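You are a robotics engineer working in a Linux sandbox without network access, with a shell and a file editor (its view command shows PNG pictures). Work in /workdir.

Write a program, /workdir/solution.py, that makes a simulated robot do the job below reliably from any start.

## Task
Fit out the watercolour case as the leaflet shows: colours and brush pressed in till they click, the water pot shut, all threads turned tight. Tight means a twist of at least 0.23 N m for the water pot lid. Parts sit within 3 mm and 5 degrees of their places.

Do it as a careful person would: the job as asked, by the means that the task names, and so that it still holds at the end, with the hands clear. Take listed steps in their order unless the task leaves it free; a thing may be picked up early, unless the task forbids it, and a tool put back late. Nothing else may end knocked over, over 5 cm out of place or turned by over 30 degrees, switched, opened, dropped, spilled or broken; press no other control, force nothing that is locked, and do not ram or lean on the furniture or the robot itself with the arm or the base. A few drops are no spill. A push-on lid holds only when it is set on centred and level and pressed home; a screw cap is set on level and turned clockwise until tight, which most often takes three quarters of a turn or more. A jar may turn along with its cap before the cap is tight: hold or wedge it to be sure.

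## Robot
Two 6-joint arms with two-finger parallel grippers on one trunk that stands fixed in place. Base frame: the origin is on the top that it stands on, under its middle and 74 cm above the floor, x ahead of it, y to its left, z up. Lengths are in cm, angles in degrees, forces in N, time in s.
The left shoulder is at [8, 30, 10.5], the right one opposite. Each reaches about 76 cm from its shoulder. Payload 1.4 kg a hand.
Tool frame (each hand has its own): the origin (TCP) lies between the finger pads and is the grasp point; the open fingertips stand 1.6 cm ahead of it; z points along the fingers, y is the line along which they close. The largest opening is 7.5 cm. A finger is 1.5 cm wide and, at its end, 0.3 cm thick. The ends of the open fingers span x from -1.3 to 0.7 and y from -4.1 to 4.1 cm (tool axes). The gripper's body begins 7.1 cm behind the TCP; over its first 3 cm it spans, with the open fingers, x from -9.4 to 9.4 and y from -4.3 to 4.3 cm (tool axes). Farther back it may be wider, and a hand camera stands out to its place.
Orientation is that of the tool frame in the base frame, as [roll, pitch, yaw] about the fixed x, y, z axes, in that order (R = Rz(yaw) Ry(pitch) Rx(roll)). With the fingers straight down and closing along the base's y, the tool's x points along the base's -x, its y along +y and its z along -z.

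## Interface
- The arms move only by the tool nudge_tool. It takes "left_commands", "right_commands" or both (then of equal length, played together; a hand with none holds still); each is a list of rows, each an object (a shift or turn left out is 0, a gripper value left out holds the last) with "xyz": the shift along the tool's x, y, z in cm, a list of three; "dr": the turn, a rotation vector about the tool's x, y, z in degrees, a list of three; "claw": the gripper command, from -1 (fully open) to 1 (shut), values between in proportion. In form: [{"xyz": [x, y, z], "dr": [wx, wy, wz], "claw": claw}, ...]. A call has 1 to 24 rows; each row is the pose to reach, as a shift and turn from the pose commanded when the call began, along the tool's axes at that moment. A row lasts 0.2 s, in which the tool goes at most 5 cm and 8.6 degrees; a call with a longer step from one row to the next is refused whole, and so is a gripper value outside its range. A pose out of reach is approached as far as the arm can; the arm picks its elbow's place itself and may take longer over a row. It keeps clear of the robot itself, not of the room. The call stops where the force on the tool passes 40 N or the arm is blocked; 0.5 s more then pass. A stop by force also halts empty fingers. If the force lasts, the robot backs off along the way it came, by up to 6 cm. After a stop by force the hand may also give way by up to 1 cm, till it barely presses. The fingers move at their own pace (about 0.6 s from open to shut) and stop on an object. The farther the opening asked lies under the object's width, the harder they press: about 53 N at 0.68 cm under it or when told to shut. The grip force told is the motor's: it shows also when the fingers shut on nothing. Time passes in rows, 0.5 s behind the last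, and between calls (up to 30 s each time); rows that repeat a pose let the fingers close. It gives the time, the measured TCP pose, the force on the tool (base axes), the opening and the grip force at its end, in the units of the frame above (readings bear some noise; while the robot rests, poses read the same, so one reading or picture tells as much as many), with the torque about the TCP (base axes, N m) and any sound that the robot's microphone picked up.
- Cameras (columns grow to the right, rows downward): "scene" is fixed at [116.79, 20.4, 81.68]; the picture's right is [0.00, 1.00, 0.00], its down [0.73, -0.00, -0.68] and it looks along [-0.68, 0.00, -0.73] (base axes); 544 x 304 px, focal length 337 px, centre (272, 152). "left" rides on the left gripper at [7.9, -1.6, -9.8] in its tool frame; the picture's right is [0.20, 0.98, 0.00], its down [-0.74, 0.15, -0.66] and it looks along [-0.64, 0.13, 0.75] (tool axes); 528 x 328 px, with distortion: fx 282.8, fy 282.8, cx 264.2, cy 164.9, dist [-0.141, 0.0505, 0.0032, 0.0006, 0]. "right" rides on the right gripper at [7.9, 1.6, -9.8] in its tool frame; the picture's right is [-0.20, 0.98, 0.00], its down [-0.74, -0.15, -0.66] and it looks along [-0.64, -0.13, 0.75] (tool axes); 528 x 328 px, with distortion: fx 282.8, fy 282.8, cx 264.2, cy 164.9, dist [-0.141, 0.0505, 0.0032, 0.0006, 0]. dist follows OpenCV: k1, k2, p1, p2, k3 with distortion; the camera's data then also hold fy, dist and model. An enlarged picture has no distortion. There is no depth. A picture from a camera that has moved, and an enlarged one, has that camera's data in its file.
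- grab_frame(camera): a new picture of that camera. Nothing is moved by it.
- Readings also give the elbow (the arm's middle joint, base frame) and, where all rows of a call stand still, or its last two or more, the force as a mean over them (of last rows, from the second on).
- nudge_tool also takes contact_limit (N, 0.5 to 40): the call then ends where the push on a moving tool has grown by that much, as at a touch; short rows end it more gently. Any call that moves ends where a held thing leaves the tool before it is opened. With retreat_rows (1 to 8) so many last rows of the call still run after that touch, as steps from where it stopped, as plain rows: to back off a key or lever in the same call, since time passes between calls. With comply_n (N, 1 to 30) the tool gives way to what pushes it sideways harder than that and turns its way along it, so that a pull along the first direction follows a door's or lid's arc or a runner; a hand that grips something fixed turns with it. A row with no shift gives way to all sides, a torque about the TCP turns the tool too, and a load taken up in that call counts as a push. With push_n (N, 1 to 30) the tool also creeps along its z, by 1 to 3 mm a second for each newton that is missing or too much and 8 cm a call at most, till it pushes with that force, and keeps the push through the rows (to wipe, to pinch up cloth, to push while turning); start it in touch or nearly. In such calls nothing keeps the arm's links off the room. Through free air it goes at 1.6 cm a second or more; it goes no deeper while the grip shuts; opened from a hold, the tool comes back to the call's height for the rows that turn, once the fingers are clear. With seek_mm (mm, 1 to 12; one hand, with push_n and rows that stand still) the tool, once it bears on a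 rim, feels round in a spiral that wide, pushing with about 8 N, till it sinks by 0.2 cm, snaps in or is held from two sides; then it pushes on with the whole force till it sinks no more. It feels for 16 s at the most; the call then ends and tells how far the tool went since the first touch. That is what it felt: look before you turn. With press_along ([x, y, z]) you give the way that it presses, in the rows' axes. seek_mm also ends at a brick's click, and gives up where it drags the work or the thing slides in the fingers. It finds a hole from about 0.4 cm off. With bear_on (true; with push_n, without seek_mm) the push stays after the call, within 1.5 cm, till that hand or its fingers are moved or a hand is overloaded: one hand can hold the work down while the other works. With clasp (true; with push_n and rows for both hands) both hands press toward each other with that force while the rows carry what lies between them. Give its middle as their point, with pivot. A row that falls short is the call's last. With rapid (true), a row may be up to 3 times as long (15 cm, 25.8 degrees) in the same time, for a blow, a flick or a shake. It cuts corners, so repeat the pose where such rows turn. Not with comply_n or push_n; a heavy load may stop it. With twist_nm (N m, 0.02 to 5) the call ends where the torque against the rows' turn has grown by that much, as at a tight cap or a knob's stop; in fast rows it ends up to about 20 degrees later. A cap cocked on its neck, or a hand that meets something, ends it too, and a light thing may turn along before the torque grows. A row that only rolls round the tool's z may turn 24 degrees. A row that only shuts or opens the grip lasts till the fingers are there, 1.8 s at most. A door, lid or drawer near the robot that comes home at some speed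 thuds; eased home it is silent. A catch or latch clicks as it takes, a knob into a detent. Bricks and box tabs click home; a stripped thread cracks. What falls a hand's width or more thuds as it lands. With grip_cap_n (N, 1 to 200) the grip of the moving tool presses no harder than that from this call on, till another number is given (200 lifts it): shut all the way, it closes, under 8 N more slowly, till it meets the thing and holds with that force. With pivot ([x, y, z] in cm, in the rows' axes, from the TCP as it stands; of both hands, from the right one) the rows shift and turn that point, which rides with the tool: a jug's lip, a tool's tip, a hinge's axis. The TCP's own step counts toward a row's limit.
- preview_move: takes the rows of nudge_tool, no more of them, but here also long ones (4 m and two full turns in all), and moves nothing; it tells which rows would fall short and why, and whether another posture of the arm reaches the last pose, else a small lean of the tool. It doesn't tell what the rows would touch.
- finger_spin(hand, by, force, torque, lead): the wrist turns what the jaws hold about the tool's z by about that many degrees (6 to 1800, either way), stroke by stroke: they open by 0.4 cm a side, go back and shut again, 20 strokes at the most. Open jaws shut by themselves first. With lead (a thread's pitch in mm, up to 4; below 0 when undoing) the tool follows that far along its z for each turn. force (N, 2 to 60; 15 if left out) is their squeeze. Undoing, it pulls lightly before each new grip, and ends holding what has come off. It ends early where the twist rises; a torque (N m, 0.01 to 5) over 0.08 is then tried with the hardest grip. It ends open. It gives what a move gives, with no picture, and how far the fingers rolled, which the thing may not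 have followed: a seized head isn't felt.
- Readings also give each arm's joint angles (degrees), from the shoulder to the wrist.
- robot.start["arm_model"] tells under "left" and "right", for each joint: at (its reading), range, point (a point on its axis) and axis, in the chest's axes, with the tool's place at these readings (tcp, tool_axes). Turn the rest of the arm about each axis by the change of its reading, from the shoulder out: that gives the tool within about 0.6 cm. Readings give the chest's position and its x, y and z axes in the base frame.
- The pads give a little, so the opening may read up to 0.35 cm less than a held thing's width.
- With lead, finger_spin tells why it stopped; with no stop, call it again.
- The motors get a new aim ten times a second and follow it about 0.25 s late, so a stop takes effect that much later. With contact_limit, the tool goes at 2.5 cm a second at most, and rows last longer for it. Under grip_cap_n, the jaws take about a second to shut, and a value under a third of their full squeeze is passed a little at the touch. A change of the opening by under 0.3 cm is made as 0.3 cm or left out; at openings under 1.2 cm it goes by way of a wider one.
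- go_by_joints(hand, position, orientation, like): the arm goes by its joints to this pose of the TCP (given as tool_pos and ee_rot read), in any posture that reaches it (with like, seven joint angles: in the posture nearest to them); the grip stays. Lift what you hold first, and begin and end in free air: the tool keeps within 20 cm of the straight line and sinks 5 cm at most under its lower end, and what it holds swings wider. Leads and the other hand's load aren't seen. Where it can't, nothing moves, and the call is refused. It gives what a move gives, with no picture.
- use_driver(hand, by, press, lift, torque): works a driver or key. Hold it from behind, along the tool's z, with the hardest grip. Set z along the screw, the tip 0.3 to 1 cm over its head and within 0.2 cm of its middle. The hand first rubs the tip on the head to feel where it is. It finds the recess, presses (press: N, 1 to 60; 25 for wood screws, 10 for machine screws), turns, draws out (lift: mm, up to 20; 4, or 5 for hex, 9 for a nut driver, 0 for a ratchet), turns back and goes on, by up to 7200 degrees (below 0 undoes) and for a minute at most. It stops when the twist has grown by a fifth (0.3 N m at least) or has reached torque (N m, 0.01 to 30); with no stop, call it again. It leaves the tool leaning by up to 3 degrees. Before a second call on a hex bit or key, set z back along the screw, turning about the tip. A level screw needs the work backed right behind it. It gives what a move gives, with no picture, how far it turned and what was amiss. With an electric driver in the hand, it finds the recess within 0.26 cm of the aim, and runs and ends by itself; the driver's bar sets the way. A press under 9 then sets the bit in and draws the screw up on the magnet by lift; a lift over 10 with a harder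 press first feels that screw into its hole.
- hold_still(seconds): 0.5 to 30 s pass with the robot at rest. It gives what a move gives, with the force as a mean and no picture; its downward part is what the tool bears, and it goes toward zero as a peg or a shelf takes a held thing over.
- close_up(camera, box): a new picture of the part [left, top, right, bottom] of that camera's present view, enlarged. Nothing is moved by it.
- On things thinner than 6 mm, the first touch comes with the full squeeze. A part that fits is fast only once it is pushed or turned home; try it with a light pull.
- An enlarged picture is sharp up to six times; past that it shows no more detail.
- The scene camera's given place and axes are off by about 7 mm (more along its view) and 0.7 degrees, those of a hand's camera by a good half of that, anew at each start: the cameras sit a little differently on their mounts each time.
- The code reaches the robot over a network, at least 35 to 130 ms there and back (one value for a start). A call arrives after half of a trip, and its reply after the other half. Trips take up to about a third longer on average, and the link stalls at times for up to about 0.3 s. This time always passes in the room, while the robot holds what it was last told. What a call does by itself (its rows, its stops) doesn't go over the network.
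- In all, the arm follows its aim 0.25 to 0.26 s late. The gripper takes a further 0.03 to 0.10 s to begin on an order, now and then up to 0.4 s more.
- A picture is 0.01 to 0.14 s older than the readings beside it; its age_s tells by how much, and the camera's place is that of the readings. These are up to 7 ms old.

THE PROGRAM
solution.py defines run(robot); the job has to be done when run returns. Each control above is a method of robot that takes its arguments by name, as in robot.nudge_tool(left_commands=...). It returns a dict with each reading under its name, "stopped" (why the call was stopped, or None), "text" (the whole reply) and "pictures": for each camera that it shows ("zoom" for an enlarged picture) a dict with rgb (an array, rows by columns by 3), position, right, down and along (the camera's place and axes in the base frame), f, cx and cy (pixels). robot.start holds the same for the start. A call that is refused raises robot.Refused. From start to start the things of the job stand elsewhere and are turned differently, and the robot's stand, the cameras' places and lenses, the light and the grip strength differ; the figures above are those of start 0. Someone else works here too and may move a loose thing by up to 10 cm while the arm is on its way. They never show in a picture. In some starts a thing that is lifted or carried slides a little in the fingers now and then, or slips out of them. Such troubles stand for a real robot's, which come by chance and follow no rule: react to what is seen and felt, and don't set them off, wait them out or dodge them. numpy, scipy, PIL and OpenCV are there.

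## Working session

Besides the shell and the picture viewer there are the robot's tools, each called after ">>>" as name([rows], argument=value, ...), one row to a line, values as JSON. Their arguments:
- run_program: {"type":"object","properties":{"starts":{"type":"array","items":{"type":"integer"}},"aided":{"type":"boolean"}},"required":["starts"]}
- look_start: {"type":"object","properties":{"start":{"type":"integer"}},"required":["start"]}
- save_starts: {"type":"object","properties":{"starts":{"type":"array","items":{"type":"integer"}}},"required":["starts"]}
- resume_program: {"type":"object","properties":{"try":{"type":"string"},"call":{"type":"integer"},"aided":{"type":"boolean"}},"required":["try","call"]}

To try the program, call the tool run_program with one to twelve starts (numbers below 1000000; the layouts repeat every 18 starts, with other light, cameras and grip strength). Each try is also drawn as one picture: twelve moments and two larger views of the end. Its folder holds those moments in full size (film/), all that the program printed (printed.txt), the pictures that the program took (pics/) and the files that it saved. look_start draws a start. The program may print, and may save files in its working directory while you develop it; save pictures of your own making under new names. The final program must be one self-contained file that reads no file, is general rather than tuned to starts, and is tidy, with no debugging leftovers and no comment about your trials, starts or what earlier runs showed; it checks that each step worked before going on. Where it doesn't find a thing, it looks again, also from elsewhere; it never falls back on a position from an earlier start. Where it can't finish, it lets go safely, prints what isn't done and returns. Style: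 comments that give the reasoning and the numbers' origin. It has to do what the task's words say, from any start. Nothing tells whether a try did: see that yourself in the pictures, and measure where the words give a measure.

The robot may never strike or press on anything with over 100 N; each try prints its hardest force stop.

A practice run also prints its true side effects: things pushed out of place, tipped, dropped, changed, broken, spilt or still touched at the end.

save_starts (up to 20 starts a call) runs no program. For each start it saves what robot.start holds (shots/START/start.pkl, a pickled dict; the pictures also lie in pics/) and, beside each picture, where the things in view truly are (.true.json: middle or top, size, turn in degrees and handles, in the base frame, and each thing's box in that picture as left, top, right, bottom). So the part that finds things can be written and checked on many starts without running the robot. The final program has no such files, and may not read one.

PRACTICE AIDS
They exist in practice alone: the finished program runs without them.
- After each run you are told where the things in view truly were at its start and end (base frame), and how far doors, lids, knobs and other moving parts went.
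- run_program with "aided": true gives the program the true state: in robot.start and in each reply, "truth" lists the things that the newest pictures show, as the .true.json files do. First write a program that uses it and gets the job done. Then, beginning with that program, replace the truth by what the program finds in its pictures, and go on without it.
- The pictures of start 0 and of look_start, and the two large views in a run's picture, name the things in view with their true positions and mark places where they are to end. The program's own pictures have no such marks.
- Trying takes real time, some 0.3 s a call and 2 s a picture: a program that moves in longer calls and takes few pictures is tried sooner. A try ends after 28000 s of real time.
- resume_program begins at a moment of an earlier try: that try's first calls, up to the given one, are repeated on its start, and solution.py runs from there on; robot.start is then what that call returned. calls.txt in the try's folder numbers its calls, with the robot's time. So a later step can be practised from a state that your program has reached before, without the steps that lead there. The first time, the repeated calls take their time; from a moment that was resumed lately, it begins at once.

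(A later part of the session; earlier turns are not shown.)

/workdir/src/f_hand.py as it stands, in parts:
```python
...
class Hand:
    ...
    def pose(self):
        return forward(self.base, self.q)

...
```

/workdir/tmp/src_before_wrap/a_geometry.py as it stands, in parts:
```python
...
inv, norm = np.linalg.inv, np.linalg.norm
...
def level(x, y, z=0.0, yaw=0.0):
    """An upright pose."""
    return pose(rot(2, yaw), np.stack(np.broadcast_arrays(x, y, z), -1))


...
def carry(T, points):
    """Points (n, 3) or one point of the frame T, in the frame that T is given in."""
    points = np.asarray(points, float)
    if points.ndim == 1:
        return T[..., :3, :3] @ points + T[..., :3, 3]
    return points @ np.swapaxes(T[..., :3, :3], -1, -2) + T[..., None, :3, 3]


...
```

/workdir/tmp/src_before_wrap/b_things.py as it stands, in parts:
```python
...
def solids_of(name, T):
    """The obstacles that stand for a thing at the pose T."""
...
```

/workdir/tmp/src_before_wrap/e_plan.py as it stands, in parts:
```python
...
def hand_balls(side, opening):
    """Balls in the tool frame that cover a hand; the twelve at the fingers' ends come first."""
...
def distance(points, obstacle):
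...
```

View /workdir/runs/082_start900009/film.png

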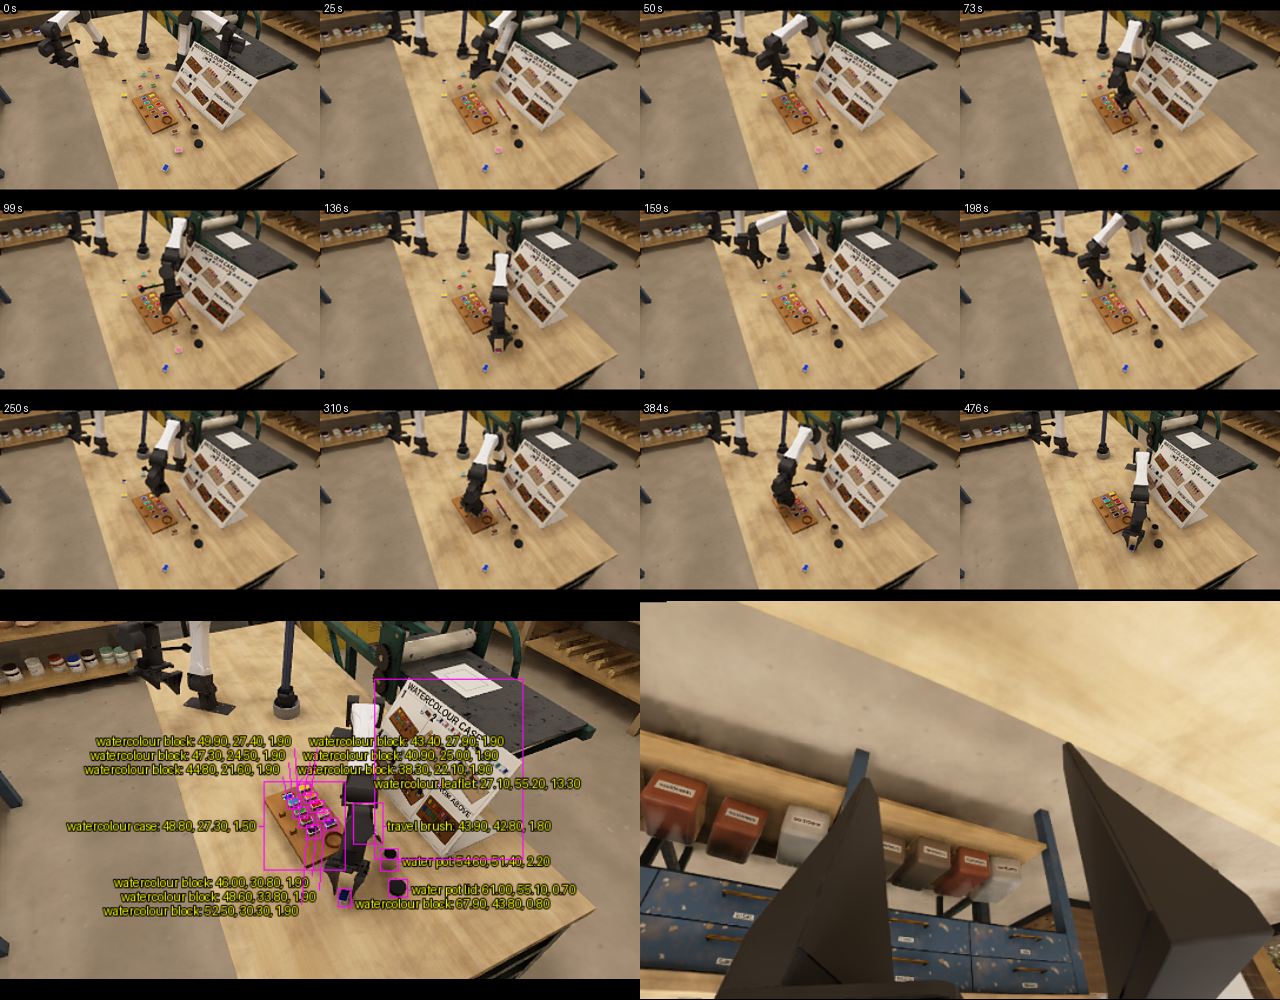

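```bash
cd /workdir && cat src/e_plan.py | sed -n 1,100p; grep -n -E "^BOARD|^RING|^CLIP" src/b_things.py
```

```text
# ======================================================================================
# Keeping clear: the robot keeps its arms off itself, but not off the room.
# ======================================================================================

CAMERA_IN_TOOL = {side: np.array([7.85, 1.6 * sign, -9.75]) for side, sign in MIRROR.items()}
# Balls (x, thickness, z, radius) along the two edges of a finger, from pictures of the hand: it
# is a flat triangle, straight on the camera's side and spreading to x = -9.4 on the other.
FINGER = np.array([[0.45, 0.15, 1.3, 0.2], [0.45, 0.25, 0.3, 0.3], [0.4, 0.35, -0.8, 0.4],
                   [0.3, 0.55, -2.2, 0.6], [0.0, 0.9, -4.0, 1.0], [-0.3, 1.2, -6.0, 1.3],
                   [-0.3, 0.15, 1.3, 0.2], [-0.9, 0.25, 0.3, 0.3], [-1.5, 0.35, -0.8, 0.4],
                   [-2.4, 0.55, -2.2, 0.6], [-4.2, 0.9, -4.0, 1.0], [-6.0, 1.2, -5.8, 1.3],
                   [-8.2, 1.2, -6.5, 1.3]])
RAIL = np.array([[x, y, -8.5, 1.4] for x in (-7.5, -4, -0.5) for y in (-2.9, 2.9)])
MOTOR = np.array([[-4.4, 0, z, 3.2] for z in (-11, -14, -17, -20)])
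# The robot's own fixed parts: the mast between the arms, and each arm's column and foot plate.
MAST = solid(pose(), (0, 0, 10), (0, 0, 10), 5.5)
COLUMNS = {side: [solid(pose(), (*at[:2], 7), (0, 0, 7), 6.0),
                  solid(pose(), (*at[:2], 1), (*FOOT_PLATE / 2, 1))] for side, at in WAIST.items()}


def hand_balls(side, opening):
    """Balls in the tool frame that cover a hand; the twelve at the fingers' ends come first."""
    fingers = np.concatenate([(FINGER + [0, opening / 2, 0, 0]) * [1, s, 1, 1] for s in (1, -1)])
    fingers = fingers[np.argsort(fingers[:, 2] < -1, kind="stable")]
    camera = CAMERA_IN_TOOL[side]
    stalk = [[*(camera + k * (np.array([-2, 0, -13]) - camera)), r]
             for k, r in ((0, 1.6), (0.35, 1.0), (0.65, 1.0))]
    return np.concatenate([fingers, RAIL, MOTOR, stalk])


def arm_balls(base, q, balls):
    """Centres and radii of the hand's balls, then of nine along the arm, in the base frame."""
    shoulder, elbow, wrist, T = links(base, q)
    along = [elbow + k * (wrist - elbow) for k in (1, 0.8, 0.6, 0.4, 0.2, 0)]
    along += [shoulder + k * (elbow - shoulder) for k in (0.8, 0.6, 0.4)]
    return (np.concatenate([carry(T, balls[:, :3]), np.stack(along, -2)], -2),
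            np.r_[balls[:, 3], 4.2, 4, 4, 4.5, 5, 5, 4, 4, 4])


def distance(points, obstacle):
    to_box, half, radius, margin = obstacle
    d = np.abs(carry(to_box, points)) - half
    across = np.hypot(np.maximum(d[..., 0], 0), np.maximum(d[..., 1], 0)) - radius
    across += np.minimum(np.maximum(d[..., 0], d[..., 1]), 0)
    return (np.hypot(np.maximum(across, 0), np.maximum(d[..., 2], 0))
            + np.minimum(np.maximum(across, d[..., 2]), 0) - margin)


class Space:
    """What one arm, with a given opening and load, has to keep clear of."""

    def __init__(self, hand, opening, obstacles, other, load=None):
        self.side, self.base, self.obstacles = hand.side, hand.base, obstacles
        self.other_arm = other and arm_balls(other.base, other.q, hand_balls(other.side, other.opening))
        self.balls = hand_balls(hand.side, opening)
        self.fine = 12  # the balls that do the work, and so may come close
        if load is not None:
            self.balls, self.fine = np.concatenate([load, self.balls]), 12 + len(load)

    def gaps(self, q):
        """For each posture, the clearance of the fingertips with the load, and of the rest."""
        q = np.atleast_2d(q)
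        result = np.full((2, len(q)), -99.0)
        valid = np.flatnonzero(leeway(q) >= 0)
        for part in np.array_split(valid, len(valid) // 500 + 1) if len(valid) else ():
            points, radii = arm_balls(self.base, q[part], self.balls)
            gap = points[..., 2].copy()
            for obstacle in self.obstacles + [MAST]:
                gap = np.minimum(gap, distance(points, obstacle))
            for side, column in COLUMNS.items():
                n = len(self.balls) if side == self.side else len(radii)
                for obstacle in column:
                    gap[:, :n] = np.minimum(gap[:, :n], distance(points[:, :n], obstacle))
            # Its own upper arm is in the way of the hand when the arm is folded.
            n = len(self.balls)
            own = norm(points[:, :n, None] - points[:, None, -3:], axis=-1).min(-1) - 3.5
            gap[:, :n] = np.minimum(gap[:, :n], own)
            if self.other_arm and norm(points[:, ::4, None] - self.other_arm[0][::3], axis=-1).min() < 30:
                centres, sizes = self.other_arm
                gap = np.minimum(gap, (norm(points[:, :, None] - centres, axis=-1) - sizes).min(-1))
            gap -= radii
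            result[:, part] = gap[:, :self.fine].min(1), gap[:, self.fine:].min(1)
        return result

    def gap(self, q):
        return self.gaps(q).min(0)

    def dense(self, corners):
        """A way through these postures, in steps of 3 degrees at the most."""
        way = [corners[0][None]]
        for a, b in zip(corners, corners[1:]):
            way.append(np.linspace(a, b, int(np.abs(b - a).max() / 3) + 2)[1:])
        return np.concatenate(way)

    def route(self, start, goal, margin):
        """A way between two postures that keeps the margin. Where an end of it lies closer to
        something than that, the way has to draw off from there steadily."""
        ends = np.array([start, goal])
13:BOARD = np.array([27.0, 15.0, 1.6])
20:RING, RING_RADIUS, RING_TOP = np.array([10.1, 2.6, 1.6]), 2.45, 2.7
21:CLIPS, CLIP_TOP = np.array([[-4.3, -5.6, 0.0], [2.7, -5.6, 0.0]]), 3.0
```

```bash
cd /workdir && cat > tmp/gap9.py <<'EOF'
import sys; sys.path.insert(0,'.')
import numpy as np, solution as S
from scipy.spatial.transform import Rotation
T=S.pose(Rotation.from_euler('xyz',[178.6,43.4,-179.7],degrees=True).as_matrix(),[67.09,43.36,1.63])
b=S.hand_balls('left',3.77); P=S.carry(T,b[:,:3]); case=S.level(48.8,27.3,0,49)
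obs=S.solids_of('case',case)
names=['tip']*12+['finger']*14+['rail']*6+['motor']*4+['camera','stalk','stalk']
table=P[:,2]-b[:,3]; cs=np.min([S.distance(P,o) for o in obs],0)-b[:,3]
for n in dict.fromkeys(names):
    k=[i for i,m in enumerate(names) if m==n]
    print(n,'table %.2f case %.2f'%(table[k].min(),cs[k].min()))
print('camera at',P[-3].round(1),'in case frame',S.carry(S.inv(case),P[-3]).round(1))
EOF
./py tmp/gap9.py
```

```text
tip table 0.14 case 8.00
finger table 2.38 case 5.95
rail table 6.70 case 6.62
motor table 9.44 case 10.10
camera table 1.69 case 0.40
stalk table 5.49 case 4.29
camera at [54.7 41.5  3.3] in case frame [14.6  4.8  3.3]
```

>>> run_program(starts=[900012,900013,900014,900015,900016,900017,31337,77777,123456,246810,555555,999999])

```text
start 900012: the program ran to its end; ended at 975 s after 743 calls; force stops 0; side effects: none; picture: runs/083_start900012/film.png
truly, at the start (base frame, cm): watercolour case middle [49.1, 33.9, 1.5], turned 70.0 degrees; water pot middle [56.2, 57.6, 2.2], turned 36.0 degrees; watercolour block middle [35.4, 16.2, 0.8], turned 56.0 degrees; watercolour block middle [20.7, 11.4, 0.8], turned 53.0 degrees; watercolour block middle [21.7, 32.4, 0.8], turned 77.0 degrees; watercolour block middle [70.4, 50.8, 0.8], turned 31.0 degrees; watercolour block middle [80.2, 47.3, 0.8], turned 78.0 degrees; watercolour block middle [40.6, 12.9, 0.8], turned 20.0 degrees; watercolour block middle [70.8, 41.1, 0.8], turned 43.0 degrees; watercolour block middle [30.1, 1.1, 0.8], turned -6.0 degrees; water pot lid middle [66.5, 56.9, 0.7], turned -145.0 degrees; travel brush middle [40.8, 51.4, 1.8], turned 57.0 degrees; brush rest middle [40.4, 50.9, 0.9], turned 57.0 degrees; watercolour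 leaflet middle [29.4, 66.7, 13.3], turned 49.0 degrees
truly, at the end (base frame, cm): watercolour case middle [49.1, 33.9, 1.5], turned 70.0 degrees; water pot middle [50.1, 44.2, 3.8], turned 19.0 degrees; watercolour block middle [41.1, 25.2, 1.9], turned -110.0 degrees; watercolour block middle [42.5, 28.9, 1.9], turned 69.0 degrees; watercolour block middle [43.9, 32.5, 1.9], turned 70.0 degrees; watercolour block middle [45.2, 36.2, 1.9], turned 69.0 degrees; watercolour block middle [46.6, 39.8, 1.9], turned 70.0 degrees; watercolour block middle [46.0, 23.4, 1.9], turned 69.0 degrees; watercolour block middle [47.4, 27.0, 1.9], turned 70.0 degrees; watercolour block middle [48.7, 30.7, 1.9], turned 69.0 degrees; watercolour block middle [50.1, 34.3, 1.9], turned 69.0 degrees; watercolour block middle [51.4, 38.0, 1.9], turned 70.0 degrees; water pot lid middle [50.1, 44.2, 5.9], turned -89.0 degrees; travel brush middle [54.2, 31.8, 2.7], turned 70.0 degrees; brush rest middle [40.4, 50.9, 0.9], turned 57.0 degrees; watercolour leaflet middle [29.4, 66.7, 13.3], turned 49.0 degrees
truly, parts that move: etching press drive gear turns from 0 (shut) to 360 (open) degrees: 0 at the start, 0 to 0 on the way, 0 at the end
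All parts are in place.

start 900013: the program ran to its end; ended at 689 s after 505 calls; force stops 0; side effects: none; picture: runs/083_start900013/film.png
truly, at the start (base frame, cm): watercolour case middle [42.7, -32.5, 1.5], turned -36.0 degrees; water pot middle [63.4, -42.1, 2.2], turned -43.0 degrees; watercolour block middle [19.9, -31.9, 0.8], turned -97.0 degrees; watercolour block middle [24.6, 1.1, 0.8], turned -66.0 degrees; watercolour block middle [26.9, -10.9, 0.8], turned -20.0 degrees; watercolour block middle [49.2, -57.5, 0.8], turned -31.0 degrees; watercolour block middle [36.6, -12.8, 0.8], turned -77.0 degrees; watercolour block middle [57.4, -63.7, 0.8], turned -77.0 degrees; watercolour block middle [17.9, -26.3, 0.8], turned -41.0 degrees; watercolour block middle [27.9, -16.6, 0.8], turned -56.0 degrees; watercolour block middle [39.5, -52.5, 0.8], turned -84.0 degrees; watercolour block middle [26.9, -3.6, 0.8], turned -53.0 degrees; water pot lid middle [64.9, -53.7, 0.7], turned 142.0 degrees; travel brush middle [59.7, -28.6, 1.8], turned -35.0 degrees; etching press drive gear middle [44.0, 36.9, 7.0], turned to 0.0 degrees (shut 0.0, open 360.0); etching press roller middle [59.1, 52.0, 16.3], turned to 0.0 degrees (shut 0.0, open 360.0)
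truly, at the end (base frame, cm): watercolour case middle [42.8, -32.4, 1.5], turned -36.0 degrees; water pot middle [52.4, -36.2, 3.8], turned 1.0 degrees; watercolour block middle [36.5, -22.5, 1.9], turned -36.0 degrees; watercolour block middle [39.7, -24.8, 1.9], turned 144.0 degrees; watercolour block middle [42.8, -27.0, 1.9], turned -36.0 degrees; watercolour block middle [46.0, -29.3, 1.9], turned -36.0 degrees; watercolour block middle [49.2, -31.6, 1.9], turned 144.0 degrees; watercolour block middle [33.5, -26.7, 1.9], turned -36.0 degrees; watercolour block middle [36.6, -29.0, 1.9], turned -36.0 degrees; watercolour block middle [39.8, -31.3, 1.9], turned -36.0 degrees; watercolour block middle [43.0, -33.5, 1.9], turned -36.0 degrees; watercolour block middle [46.1, -35.8, 1.9], turned -36.0 degrees; water pot lid middle [52.4, -36.2, 5.9], turned -18.0 degrees; travel brush middle [39.4, -36.9, 2.7], turned -36.0 degrees; etching press drive gear middle [44.0, 36.9, 7.0], turned to 0.0 degrees (shut 0.0, open 360.0)
truly, parts that move: etching press drive gear turns from 0 (shut) to 360 (open) degrees: 0 at the start, 0 to 0 on the way, 0 at the end; etching press roller turns from 0 (shut) to 360 (open) degrees: 0 at the start, 0 to 0 on the way, 0 at the end
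All parts are in place.

start 900014: the program ran to its end; ended at 892 s after 590 calls; force stops 0; side effects: none; picture: runs/083_start900014/film.png
truly, at the start (base frame, cm): watercolour case middle [48.3, -39.6, 1.5], turned -48.0 degrees; water pot middle [69.9, -42.1, 2.2], turned -45.0 degrees; watercolour block middle [31.2, -30.9, 0.8], turned -80.0 degrees; watercolour block middle [30.2, -12.7, 0.8], turned -6.0 degrees; watercolour block middle [34.7, -20.0, 0.8], turned -26.0 degrees; watercolour block middle [51.4, -60.3, 0.8], turned -49.0 degrees; watercolour block middle [44.4, -18.4, 0.8], turned -45.0 degrees; watercolour block middle [66.0, -68.0, 0.8], turned -73.0 degrees; watercolour block middle [22.1, -29.2, 0.8], turned -45.0 degrees; watercolour block middle [35.9, -27.4, 0.8], turned -63.0 degrees; watercolour block middle [47.3, -58.2, 0.8], turned -48.0 degrees; watercolour block middle [18.8, -25.4, 0.8], turned -49.0 degrees; water pot lid middle [61.8, -53.0, 0.7], turned 128.0 degrees; travel brush middle [54.0, -25.1, 1.8], turned -38.0 degrees; etching press drive gear middle [51.1, 29.8, 7.0], turned to 0.0 degrees (shut 0.0, open 360.0); etching press bed middle [80.6, 32.5, 11.4], slid to 0.0 (shut 0.0, open 38.0)
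truly, at the end (base frame, cm): watercolour case middle [48.3, -39.7, 1.5], turned -48.0 degrees; water pot middle [57.0, -45.4, 3.8], turned 51.0 degrees; watercolour block middle [44.3, -28.6, 1.9], turned -48.0 degrees; watercolour block middle [46.9, -31.5, 1.9], turned -48.0 degrees; watercolour block middle [49.5, -34.4, 1.9], turned -48.0 degrees; watercolour block middle [52.1, -37.3, 1.9], turned -48.0 degrees; watercolour block middle [54.7, -40.2, 1.9], turned -48.0 degrees; watercolour block middle [40.4, -32.1, 1.9], turned -48.0 degrees; watercolour block middle [43.0, -35.0, 1.9], turned -47.0 degrees; watercolour block middle [45.6, -37.9, 1.9], turned -48.0 degrees; watercolour block middle [48.2, -40.8, 1.9], turned -47.0 degrees; watercolour block middle [50.8, -43.7, 1.9], turned -48.0 degrees; water pot lid middle [57.0, -45.4, 5.9], turned 158.0 degrees; travel brush middle [44.1, -43.4, 2.7], turned -48.0 degrees; etching press drive gear middle [51.1, 29.8, 7.0], turned to 0.0 degrees (shut 0.0, open 360.0); brush rest middle [53.5, -24.7, 0.9], turned -38.0 degrees
truly, parts that move: etching press drive gear turns from 0 (shut) to 360 (open) degrees: 0 at the start, 0 to 0 on the way, 0 at the end; etching press bed slides from 0 (shut) to 380 (open) mm: 0 at the start, 0 to 0 on the way, 0 at the end
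All parts are in place.

start 900015: the program ran to its end; ended at 884 s after 628 calls; force stops 0; side effects: none; picture: runs/083_start900015/film.png
truly, at the start (base frame, cm): watercolour case middle [48.3, 27.1, 1.5], turned 63.0 degrees; water pot middle [55.7, 50.7, 2.2], turned 52.0 degrees; watercolour block middle [37.5, 5.9, 0.8], turned 33.0 degrees; watercolour block middle [19.3, 8.9, 0.8], turned 61.0 degrees; watercolour block middle [22.9, 12.8, 0.8], turned 79.0 degrees; watercolour block middle [71.1, 35.0, 0.8], turned 64.0 degrees; watercolour block middle [25.2, 21.4, 0.8], turned 56.0 degrees; watercolour block middle [71.9, 47.0, 0.8], turned 31.0 degrees; watercolour block middle [30.2, 4.2, 0.8], turned 50.0 degrees; watercolour block middle [32.3, 12.0, 0.8], turned 73.0 degrees; watercolour block middle [62.0, 45.7, 0.8], turned 58.0 degrees; watercolour block middle [28.8, 16.6, 0.8], turned 24.0 degrees; water pot lid middle [63.3, 58.0, 0.7], turned -149.0 degrees; travel brush middle [38.4, 39.7, 1.8], turned 40.0 degrees; watercolour leaflet middle [30.4, 53.5, 13.3], turned 47.0 degrees; brush rest middle [37.9, 39.3, 0.9], turned 40.0 degrees
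truly, at the end (base frame, cm): watercolour case middle [48.2, 27.1, 1.5], turned 63.0 degrees; water pot middle [50.6, 37.3, 3.8], turned 114.0 degrees; watercolour block middle [39.4, 19.4, 1.9], turned -117.0 degrees; watercolour block middle [41.1, 22.9, 1.9], turned 63.0 degrees; watercolour block middle [42.9, 26.4, 1.9], turned -116.0 degrees; watercolour block middle [44.7, 29.8, 1.9], turned 64.0 degrees; watercolour block middle [46.4, 33.3, 1.9], turned 62.0 degrees; watercolour block middle [44.0, 17.1, 1.9], turned -117.0 degrees; watercolour block middle [45.8, 20.5, 1.9], turned -117.0 degrees; watercolour block middle [47.5, 24.0, 1.9], turned -117.0 degrees; watercolour block middle [49.3, 27.5, 1.9], turned 63.0 degrees; watercolour block middle [51.1, 31.0, 1.9], turned 63.0 degrees; water pot lid middle [50.6, 37.3, 5.9], turned 163.0 degrees; travel brush middle [53.2, 24.5, 2.7], turned 63.0 degrees; watercolour leaflet middle [28.0, 56.2, 13.3], turned 39.0 degrees; brush rest middle [37.9, 39.3, 0.9], turned 40.0 degrees
truly, parts that move: etching press drive gear turns from 0 (shut) to 360 (open) degrees: 0 at the start, 0 to 0 on the way, 0 at the end
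All parts are in place.

start 900016: the program ran to its end; ended at 739 s after 516 calls; force stops 0; side effects: none; picture: runs/083_start900016/film.png
truly, at the start (base frame, cm): watercolour case middle [43.3, -33.7, 1.5], turned -42.0 degrees; water pot middle [59.9, -46.7, 2.2], turned -67.0 degrees; watercolour block middle [21.7, -27.3, 0.8], turned -72.0 degrees; watercolour block middle [30.1, -6.7, 0.8], turned -43.0 degrees; watercolour block middle [38.5, -7.4, 0.8], turned -36.0 degrees; watercolour block middle [48.6, -57.8, 0.8], turned -45.0 degrees; watercolour block middle [37.4, -14.0, 0.8], turned -26.0 degrees; watercolour block middle [63.1, -61.6, 0.8], turned -31.0 degrees; watercolour block middle [28.3, -12.4, 0.8], turned -41.0 degrees; watercolour block middle [21.8, -19.7, 0.8], turned -20.0 degrees; watercolour block middle [40.4, -52.0, 0.8], turned -50.0 degrees; watercolour block middle [9.8, -15.6, 0.8], turned -33.0 degrees; water pot lid middle [68.7, -50.3, 0.7], turned 126.0 degrees; travel brush middle [59.0, -31.7, 1.8], turned -42.0 degrees; etching press drive gear middle [44.0, 36.9, 7.0], turned to 0.0 degrees (shut 0.0, open 360.0); etching press roller middle [59.1, 52.0, 16.3], turned to 0.0 degrees (shut 0.0, open 360.0)
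truly, at the end (base frame, cm): watercolour case middle [43.3, -33.7, 1.5], turned -42.0 degrees; water pot middle [52.5, -38.5, 3.8], turned -179.0 degrees; watercolour block middle [38.2, -23.1, 1.9], turned -42.0 degrees; watercolour block middle [41.1, -25.7, 1.9], turned -42.0 degrees; watercolour block middle [44.0, -28.3, 1.9], turned -42.0 degrees; watercolour block middle [46.9, -30.9, 1.9], turned -42.0 degrees; watercolour block middle [49.7, -33.6, 1.9], turned -42.0 degrees; watercolour block middle [34.7, -26.9, 1.9], turned -43.0 degrees; watercolour block middle [37.6, -29.6, 1.9], turned 138.0 degrees; watercolour block middle [40.5, -32.2, 1.9], turned -42.0 degrees; watercolour block middle [43.4, -34.8, 1.9], turned -42.0 degrees; watercolour block middle [46.3, -37.4, 1.9], turned 137.0 degrees; water pot lid middle [52.5, -38.5, 5.9], turned 21.0 degrees; travel brush middle [39.4, -37.7, 2.7], turned -42.0 degrees; etching press drive gear middle [44.0, 36.9, 7.0], turned to 0.0 degrees (shut 0.0, open 360.0)
truly, parts that move: etching press drive gear turns from 0 (shut) to 360 (open) degrees: 0 at the start, 0 to 0 on the way, 0 at the end; etching press roller turns from 0 (shut) to 360 (open) degrees: 0 at the start, 0 to 0 on the way, 0 at the end
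click_in: the arm was stopped: stopped in row 12 (right hand): the arm was blocked (arm near the robot's body); the commanded pose is now the measured one
All parts are in place.

start 900017: the program ran to its end; ended at 674 s after 510 calls; force stops 0; side effects: none; picture: runs/083_start900017/film.png
truly, at the start (base frame, cm): watercolour case middle [43.7, -33.8, 1.5], turned -38.0 degrees; water pot middle [60.9, -43.9, 2.2], turned -24.0 degrees; watercolour block middle [21.7, -30.0, 0.8], turned -60.0 degrees; watercolour block middle [23.5, -20.4, 0.8], turned -22.0 degrees; watercolour block middle [23.5, -9.2, 0.8], turned -25.0 degrees; watercolour block middle [46.0, -56.9, 0.8], turned -20.0 degrees; watercolour block middle [25.7, -13.2, 0.8], turned -47.0 degrees; watercolour block middle [72.9, -55.5, 0.8], turned -76.0 degrees; watercolour block middle [15.3, -21.8, 0.8], turned -24.0 degrees; watercolour block middle [46.9, -14.6, 0.8], turned -89.0 degrees; watercolour block middle [41.4, -50.1, 0.8], turned -60.0 degrees; watercolour block middle [20.4, -24.7, 0.8], turned -37.0 degrees; water pot lid middle [61.5, -59.2, 0.7], turned 132.0 degrees; travel brush middle [56.7, -27.2, 1.8], turned -51.0 degrees; etching press drive gear middle [44.0, 36.9, 7.0], turned to 0.0 degrees (shut 0.0, open 360.0); etching press roller middle [59.1, 52.0, 16.3], turned to 0.0 degrees (shut 0.0, open 360.0)
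truly, at the end (base frame, cm): watercolour case middle [43.7, -33.7, 1.5], turned -38.0 degrees; water pot middle [53.2, -37.9, 3.8], turned -127.0 degrees; watercolour block middle [37.9, -23.5, 1.9], turned -39.0 degrees; watercolour block middle [40.9, -26.0, 1.9], turned -38.0 degrees; watercolour block middle [44.0, -28.4, 1.9], turned -38.0 degrees; watercolour block middle [47.0, -30.8, 1.9], turned -38.0 degrees; watercolour block middle [50.1, -33.2, 1.9], turned 142.0 degrees; watercolour block middle [34.6, -27.6, 1.9], turned -38.0 degrees; watercolour block middle [37.7, -30.0, 1.9], turned -38.0 degrees; watercolour block middle [40.8, -32.5, 1.9], turned -38.0 degrees; watercolour block middle [43.8, -34.9, 1.9], turned -38.0 degrees; watercolour block middle [46.9, -37.3, 1.9], turned -38.0 degrees; water pot lid middle [53.2, -37.9, 5.9], turned -90.0 degrees; travel brush middle [40.1, -38.0, 2.7], turned -38.0 degrees
truly, parts that move: etching press drive gear turns from 0 (shut) to 360 (open) degrees: 0 at the start, 0 to 0 on the way, 0 at the end; etching press roller turns from 0 (shut) to 360 (open) degrees: 0 at the start, 0 to 0 on the way, 0 at the end
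All parts are in place.

start 31337: the program ran to its end; ended at 766 s after 599 calls; force stops 0; side effects: none; picture: runs/083_start31337/film.png
truly, at the start (base frame, cm): watercolour case middle [43.7, -33.8, 1.5], turned -38.0 degrees; water pot middle [60.9, -43.9, 2.2], turned -24.0 degrees; watercolour block middle [21.7, -30.0, 0.8], turned -60.0 degrees; watercolour block middle [23.5, -20.4, 0.8], turned -22.0 degrees; watercolour block middle [23.5, -9.2, 0.8], turned -25.0 degrees; watercolour block middle [46.0, -56.9, 0.8], turned -20.0 degrees; watercolour block middle [25.7, -13.2, 0.8], turned -47.0 degrees; watercolour block middle [72.9, -55.5, 0.8], turned -76.0 degrees; watercolour block middle [15.3, -21.8, 0.8], turned -24.0 degrees; watercolour block middle [46.9, -14.6, 0.8], turned -89.0 degrees; watercolour block middle [41.4, -50.1, 0.8], turned -60.0 degrees; watercolour block middle [20.4, -24.7, 0.8], turned -37.0 degrees; water pot lid middle [61.5, -59.2, 0.7], turned 132.0 degrees; travel brush middle [56.7, -27.2, 1.8], turned -51.0 degrees; etching press drive gear middle [44.0, 36.9, 7.0], turned to 0.0 degrees (shut 0.0, open 360.0); etching press roller middle [59.1, 52.0, 16.3], turned to 0.0 degrees (shut 0.0, open 360.0)
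truly, at the end (base frame, cm): watercolour case middle [43.6, -33.8, 1.5], turned -38.0 degrees; water pot middle [53.2, -37.9, 3.8], turned -108.0 degrees; watercolour block middle [37.7, -23.6, 1.9], turned -38.0 degrees; watercolour block middle [40.8, -26.0, 1.9], turned -37.0 degrees; watercolour block middle [43.9, -28.4, 1.9], turned -38.0 degrees; watercolour block middle [47.0, -30.8, 1.9], turned -38.0 degrees; watercolour block middle [50.0, -33.2, 1.9], turned 142.0 degrees; watercolour block middle [34.5, -27.7, 1.9], turned -39.0 degrees; watercolour block middle [37.6, -30.1, 1.9], turned -38.0 degrees; watercolour block middle [40.7, -32.5, 1.9], turned -38.0 degrees; watercolour block middle [43.8, -34.9, 1.9], turned -38.0 degrees; watercolour block middle [46.8, -37.3, 1.9], turned -38.0 degrees; water pot lid middle [53.2, -37.9, 5.9], turned -1.0 degrees; travel brush middle [40.0, -38.1, 2.7], turned -38.0 degrees; etching press drive gear middle [44.0, 36.9, 7.0], turned to 0.0 degrees (shut 0.0, open 360.0)
truly, parts that move: etching press drive gear turns from 0 (shut) to 360 (open) degrees: 0 at the start, 0 to 0 on the way, 0 at the end; etching press roller turns from 0 (shut) to 360 (open) degrees: 0 at the start, 0 to 0 on the way, 0 at the end
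click_in: the fingers don't get round the blue
All parts are in place.

start 77777: the program ran to its end; ended at 765 s after 587 calls; force stops 0; side effects: none; picture: runs/083_start77777/film.png
truly, at the start (base frame, cm): watercolour case middle [43.7, -33.8, 1.5], turned -38.0 degrees; water pot middle [60.9, -43.9, 2.2], turned -24.0 degrees; watercolour block middle [21.7, -30.0, 0.8], turned -60.0 degrees; watercolour block middle [23.5, -20.4, 0.8], turned -22.0 degrees; watercolour block middle [23.5, -9.2, 0.8], turned -25.0 degrees; watercolour block middle [46.0, -56.9, 0.8], turned -20.0 degrees; watercolour block middle [25.7, -13.2, 0.8], turned -47.0 degrees; watercolour block middle [72.9, -55.5, 0.8], turned -76.0 degrees; watercolour block middle [15.3, -21.8, 0.8], turned -24.0 degrees; watercolour block middle [46.9, -14.6, 0.8], turned -89.0 degrees; watercolour block middle [41.4, -50.1, 0.8], turned -60.0 degrees; watercolour block middle [20.4, -24.7, 0.8], turned -37.0 degrees; water pot lid middle [61.5, -59.2, 0.7], turned 132.0 degrees; travel brush middle [56.7, -27.2, 1.8], turned -51.0 degrees; etching press drive gear middle [44.0, 36.9, 7.0], turned to 0.0 degrees (shut 0.0, open 360.0); etching press roller middle [59.1, 52.0, 16.3], turned to 0.0 degrees (shut 0.0, open 360.0)
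truly, at the end (base frame, cm): watercolour case middle [43.8, -33.9, 1.5], turned -38.0 degrees; water pot middle [53.4, -38.1, 3.8], turned -103.0 degrees; watercolour block middle [38.0, -23.7, 1.9], turned -38.0 degrees; watercolour block middle [41.0, -26.1, 1.9], turned -38.0 degrees; watercolour block middle [44.1, -28.5, 1.9], turned -39.0 degrees; watercolour block middle [47.2, -30.9, 1.9], turned -39.0 degrees; watercolour block middle [50.3, -33.3, 1.9], turned 141.0 degrees; watercolour block middle [34.8, -27.8, 1.9], turned -39.0 degrees; watercolour block middle [37.8, -30.2, 1.9], turned -38.0 degrees; watercolour block middle [40.9, -32.6, 1.9], turned -38.0 degrees; watercolour block middle [44.0, -35.0, 1.9], turned -39.0 degrees; watercolour block middle [47.0, -37.4, 1.9], turned -38.0 degrees; water pot lid middle [53.4, -38.1, 5.9], turned 0.0 degrees; travel brush middle [40.3, -38.2, 2.7], turned -38.0 degrees; etching press drive gear middle [44.0, 36.9, 7.0], turned to 0.0 degrees (shut 0.0, open 360.0)
truly, parts that move: etching press drive gear turns from 0 (shut) to 360 (open) degrees: 0 at the start, 0 to 0 on the way, 0 at the end; etching press roller turns from 0 (shut) to 360 (open) degrees: 0 at the start, 0 to 0 on the way, 0 at the end
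All parts are in place.

start 123456: the program ran to its end; ended at 1210 s after 819 calls; force stops 0; side effects: none; picture: runs/083_start123456/film.png
truly, at the start (base frame, cm): watercolour case middle [49.1, 33.9, 1.5], turned 70.0 degrees; water pot middle [56.2, 57.6, 2.2], turned 36.0 degrees; watercolour block middle [35.4, 16.2, 0.8], turned 56.0 degrees; watercolour block middle [20.7, 11.4, 0.8], turned 53.0 degrees; watercolour block middle [70.4, 50.8, 0.8], turned 31.0 degrees; watercolour block middle [24.2, 20.2, 0.8], turned 18.0 degrees; watercolour block middle [80.2, 47.3, 0.8], turned 78.0 degrees; watercolour block middle [40.6, 12.9, 0.8], turned 20.0 degrees; watercolour block middle [70.8, 41.1, 0.8], turned 43.0 degrees; watercolour block middle [30.1, 1.1, 0.8], turned -6.0 degrees; water pot lid middle [66.5, 56.9, 0.7], turned -145.0 degrees; travel brush middle [40.8, 51.4, 1.8], turned 57.0 degrees; brush rest middle [40.4, 50.9, 0.9], turned 57.0 degrees; watercolour leaflet middle [29.4, 66.7, 13.3], turned 49.0 degrees
truly, at the end (base frame, cm): watercolour case middle [49.1, 33.9, 1.5], turned 69.0 degrees; water pot middle [50.2, 44.3, 3.8], turned -106.0 degrees; watercolour block middle [41.2, 25.2, 1.9], turned -111.0 degrees; watercolour block middle [42.5, 28.9, 1.9], turned 69.0 degrees; watercolour block middle [43.9, 32.5, 1.9], turned 70.0 degrees; watercolour block middle [45.3, 36.2, 1.9], turned 70.0 degrees; watercolour block middle [46.7, 39.8, 1.9], turned 70.0 degrees; watercolour block middle [46.0, 23.4, 1.9], turned 69.0 degrees; watercolour block middle [47.4, 27.0, 1.9], turned 70.0 degrees; watercolour block middle [48.8, 30.7, 1.9], turned 70.0 degrees; watercolour block middle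 [50.2, 34.3, 1.9], turned 69.0 degrees; watercolour block middle [51.5, 38.0, 1.9], turned 69.0 degrees; water pot lid middle [50.2, 44.3, 5.9], turned -147.0 degrees; travel brush middle [54.3, 31.8, 2.7], turned 69.0 degrees; brush rest middle [40.4, 50.9, 0.9], turned 57.0 degrees; watercolour leaflet middle [29.4, 66.7, 13.3], turned 49.0 degrees
truly, parts that move: etching press drive gear turns from 0 (shut) to 360 (open) degrees: 0 at the start, 0 to 0 on the way, 0 at the end
seat_pot: the shut pot doesn't go into its place
All parts are in place.

start 246810: the program ran to its end; ended at 1039 s after 764 calls; force stops 0; side effects: none; picture: runs/083_start246810/film.png
truly, at the start (base frame, cm): watercolour case middle [49.1, 33.9, 1.5], turned 70.0 degrees; water pot middle [56.2, 57.6, 2.2], turned 36.0 degrees; watercolour block middle [35.4, 16.2, 0.8], turned 56.0 degrees; watercolour block middle [20.7, 11.4, 0.8], turned 53.0 degrees; watercolour block middle [21.7, 32.4, 0.8], turned 77.0 degrees; watercolour block middle [70.4, 50.8, 0.8], turned 31.0 degrees; watercolour block middle [24.2, 20.2, 0.8], turned 18.0 degrees; watercolour block middle [80.2, 47.3, 0.8], turned 78.0 degrees; watercolour block middle [40.6, 12.9, 0.8], turned 20.0 degrees; watercolour block middle [31.5, 22.7, 0.8], turned 57.0 degrees; watercolour block middle [70.8, 41.1, 0.8], turned 43.0 degrees; watercolour block middle [30.1, 1.1, 0.8], turned -6.0 degrees; water pot lid middle [66.5, 56.9, 0.7], turned -145.0 degrees; travel brush middle [40.8, 51.4, 1.8], turned 57.0 degrees; brush rest middle [40.4, 50.9, 0.9], turned 57.0 degrees; watercolour leaflet middle [29.4, 66.7, 13.3], turned 49.0 degrees
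truly, at the end (base frame, cm): watercolour case middle [49.1, 33.9, 1.5], turned 70.0 degrees; water pot middle [50.1, 44.3, 3.8], turned 166.0 degrees; watercolour block middle [41.1, 25.2, 1.9], turned -111.0 degrees; watercolour block middle [42.5, 28.9, 1.9], turned 69.0 degrees; watercolour block middle [43.9, 32.5, 1.9], turned 69.0 degrees; watercolour block middle [45.2, 36.2, 1.9], turned 69.0 degrees; watercolour block middle [46.6, 39.8, 1.9], turned 69.0 degrees; watercolour block middle [46.0, 23.4, 1.9], turned 69.0 degrees; watercolour block middle [47.4, 27.1, 1.9], turned 70.0 degrees; watercolour block middle [48.7, 30.7, 1.9], turned 69.0 degrees; watercolour block middle [50.1, 34.4, 1.9], turned 70.0 degrees; watercolour block middle [51.5, 38.0, 1.9], turned 69.0 degrees; water pot lid middle [50.1, 44.3, 5.9], turned 165.0 degrees; travel brush middle [54.2, 31.8, 2.7], turned 70.0 degrees; brush rest middle [40.4, 50.9, 0.9], turned 57.0 degrees; watercolour leaflet middle [29.4, 66.7, 13.3], turned 49.0 degrees
All parts are in place.

start 555555: the program ran to its end; ended at 700 s after 508 calls; force stops 0; side effects: none; picture: runs/083_start555555/film.png
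truly, at the start (base frame, cm): watercolour case middle [43.7, -32.4, 1.5], turned -38.0 degrees; water pot middle [61.6, -29.9, 2.2], turned -56.0 degrees; watercolour block middle [25.0, -39.3, 0.8], turned -52.0 degrees; watercolour block middle [14.2, -17.4, 0.8], turned -64.0 degrees; watercolour block middle [26.5, -5.3, 0.8], turned -68.0 degrees; watercolour block middle [60.6, -47.8, 0.8], turned -29.0 degrees; watercolour block middle [36.5, -8.6, 0.8], turned -70.0 degrees; watercolour block middle [73.4, -51.2, 0.8], turned -77.0 degrees; watercolour block middle [23.8, -16.4, 0.8], turned -47.0 degrees; watercolour block middle [31.5, -17.1, 0.8], turned -44.0 degrees; watercolour block middle [42.7, -50.0, 0.8], turned -93.0 degrees; watercolour block middle [21.5, -23.2, 0.8], turned -63.0 degrees; water pot lid middle [65.2, -57.7, 0.7], turned 155.0 degrees; travel brush middle [52.7, -18.3, 1.8], turned -19.0 degrees; etching press drive gear middle [44.0, 36.9, 7.0], turned to 0.0 degrees (shut 0.0, open 360.0); watercolour leaflet middle [62.2, -4.5, 13.3], turned -45.0 degrees
truly, at the end (base frame, cm): watercolour case middle [43.6, -32.4, 1.5], turned -38.0 degrees; water pot middle [53.2, -36.5, 3.8], turned 30.0 degrees; watercolour block middle [37.7, -22.2, 1.9], turned -38.0 degrees; watercolour block middle [40.8, -24.6, 1.9], turned -37.0 degrees; watercolour block middle [43.8, -27.0, 1.9], turned 143.0 degrees; watercolour block middle [46.9, -29.4, 1.9], turned -37.0 degrees; watercolour block middle [50.0, -31.8, 1.9], turned 142.0 degrees; watercolour block middle [34.5, -26.3, 1.9], turned -38.0 degrees; watercolour block middle [37.6, -28.7, 1.9], turned -37.0 degrees; watercolour block middle [40.7, -31.1, 1.9], turned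 -37.0 degrees; watercolour block middle [43.8, -33.5, 1.9], turned -38.0 degrees; watercolour block middle [46.8, -35.9, 1.9], turned -38.0 degrees; water pot lid middle [53.2, -36.5, 5.9], turned -77.0 degrees; travel brush middle [40.1, -36.7, 2.7], turned -38.0 degrees; etching press drive gear middle [44.0, 36.9, 7.0], turned to 0.0 degrees (shut 0.0, open 360.0)
truly, parts that move: etching press drive gear turns from 0 (shut) to 360 (open) degrees: 0 at the start, 0 to 0 on the way, 0 at the end; etching press roller turns from 0 (shut) to 360 (open) degrees: 0 at the start, 0 to 0 on the way, 0 at the end
All parts are in place.

start 999999: the program ran to its end; ended at 910 s after 646 calls; force stops 0; side effects: none; picture: runs/083_start999999/film.png
truly, at the start (base frame, cm): watercolour case middle [48.9, 27.3, 1.5], turned 48.0 degrees; water pot middle [54.6, 51.4, 2.2], turned 39.0 degrees; watercolour block middle [43.9, 6.7, 0.8], turned 20.0 degrees; watercolour block middle [15.2, 11.2, 0.8], turned 96.0 degrees; watercolour block middle [33.7, 12.3, 0.8], turned 56.0 degrees; watercolour block middle [68.1, 47.1, 0.8], turned 25.0 degrees; watercolour block middle [20.3, 18.7, 0.8], turned 38.0 degrees; watercolour block middle [78.1, 44.1, 0.8], turned 79.0 degrees; watercolour block middle [21.9, 9.7, 0.8], turned 19.0 degrees; watercolour block middle [29.6, 19.6, 0.8], turned 38.0 degrees; watercolour block middle [58.7, 42.4, 0.8], turned 37.0 degrees; watercolour block middle [32.2, 0.6, 0.8], turned 26.0 degrees; water pot lid middle [61.0, 55.1, 0.7], turned -118.0 degrees; travel brush middle [43.9, 42.8, 1.8], turned 42.0 degrees; watercolour leaflet middle [29.7, 52.8, 13.3], turned 55.0 degrees; etching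 press bed middle [-25.5, 59.4, 11.4], slid to 0.0 (shut 0.0, open 38.0)
truly, at the end (base frame, cm): watercolour case middle [48.8, 27.2, 1.5], turned 49.0 degrees; water pot middle [53.5, 36.5, 3.8], turned -157.0 degrees; watercolour block middle [38.3, 22.0, 1.9], turned 49.0 degrees; watercolour block middle [40.9, 24.9, 1.9], turned -132.0 degrees; watercolour block middle [43.5, 27.8, 1.9], turned -131.0 degrees; watercolour block middle [46.1, 30.7, 1.9], turned 48.0 degrees; watercolour block middle [48.6, 33.7, 1.9], turned 49.0 degrees; watercolour block middle [42.2, 18.5, 1.9], turned 48.0 degrees; watercolour block middle [44.8, 21.4, 1.9], turned 48.0 degrees; watercolour block middle [47.4, 24.4, 1.9], turned 48.0 degrees; watercolour block middle [50.0, 27.3, 1.9], turned 49.0 degrees; watercolour block middle [52.5, 30.2, 1.9], turned 48.0 degrees; water pot lid middle [53.5, 36.5, 5.9], turned -45.0 degrees; travel brush middle [52.9, 23.4, 2.7], turned 49.0 degrees; watercolour leaflet middle [27.2, 55.0, 13.3], turned 47.0 degrees; brush rest middle [43.3, 42.4, 0.9], turned 43.0 degrees
truly, parts that move: etching press bed slides from 0 (shut) to 380 (open) mm: 0 at the start, 0 to 0 on the way, 0 at the end; etching press drive gear turns from 0 (shut) to 360 (open) degrees: 0 at the start, 0 to 0 on the way, 0 at the end
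All parts are in place.
```

```bash
cd /workdir && cmp solution.py runs/083_start999999/solution.py && echo same && n=0; t=0; for d in runs/079_* runs/080_* runs/081_* runs/083_*; do t=$((t+1)); [ $(grep -vc "All parts are in place" $d/printed.txt) -gt 0 ] && n=$((n+1)); done; echo "$n of $t with a retry"; cat runs/079_*/printed.txt runs/080_*/printed.txt runs/081_*/printed.txt runs/083_*/printed.txt | sed -E 's/the (yellow|orange|red|pink|purple|blue|teal|green|brown|black)/the block/' | cut -c1-70 | sort | uniq -c
cat > tmp/endview.py <<'EOF'
import cv2,glob,os,numpy as np
d='runs/083_start900015'
f=sorted((x for x in glob.glob(d+'/pics/*.png') if not os.path.basename(x).startswith('000')),key=lambda x:int(os.path.basename(x).split('_')[0]))[-1]
a=cv2.resize(cv2.imread(f),(792,492)); g=sorted(glob.glob(d+'/film/*.png'))[-1]; b=cv2.imread(g); print(b.shape)
h,w=b.shape[:2]; b=cv2.resize(b[int(.15*h):int(.85*h),int(.3*w):int(.9*w)],(792,492),interpolation=cv2.INTER_CUBIC)
cv2.imwrite('tmp/end.png',np.hstack([a,b]))
EOF
./py tmp/endview.py
```

```text
same
20 of 48 with a retry
     48 All parts are in place.
      1 click_in: the arm was stopped: stopped in row 12 (right hand): the arm
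      2 click_in: the block doesn't click
     12 click_in: the block doesn't go into its place
      1 click_in: the brush doesn't go into its place
      2 click_in: the fingers don't get round the block
      1 click_in: the hand met something: stopped in row 2 (left hand): the fo
      5 seat_pot: the shut pot doesn't go into its place
(400, 640, 3)
```

View /workdir/tmp/end.png

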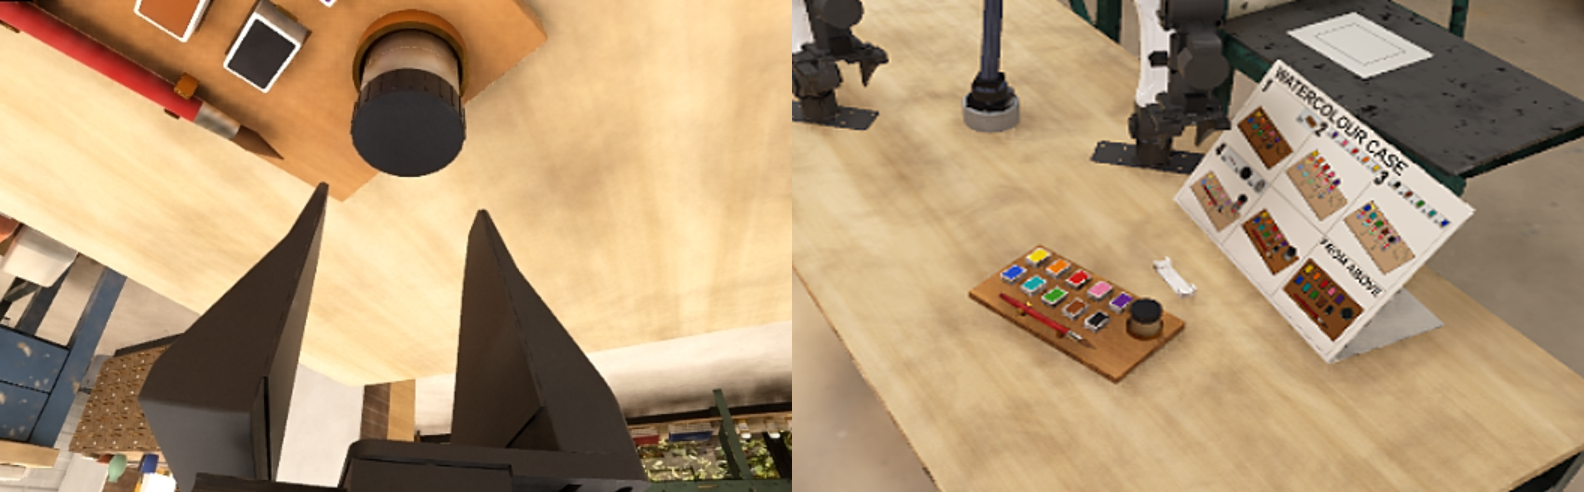

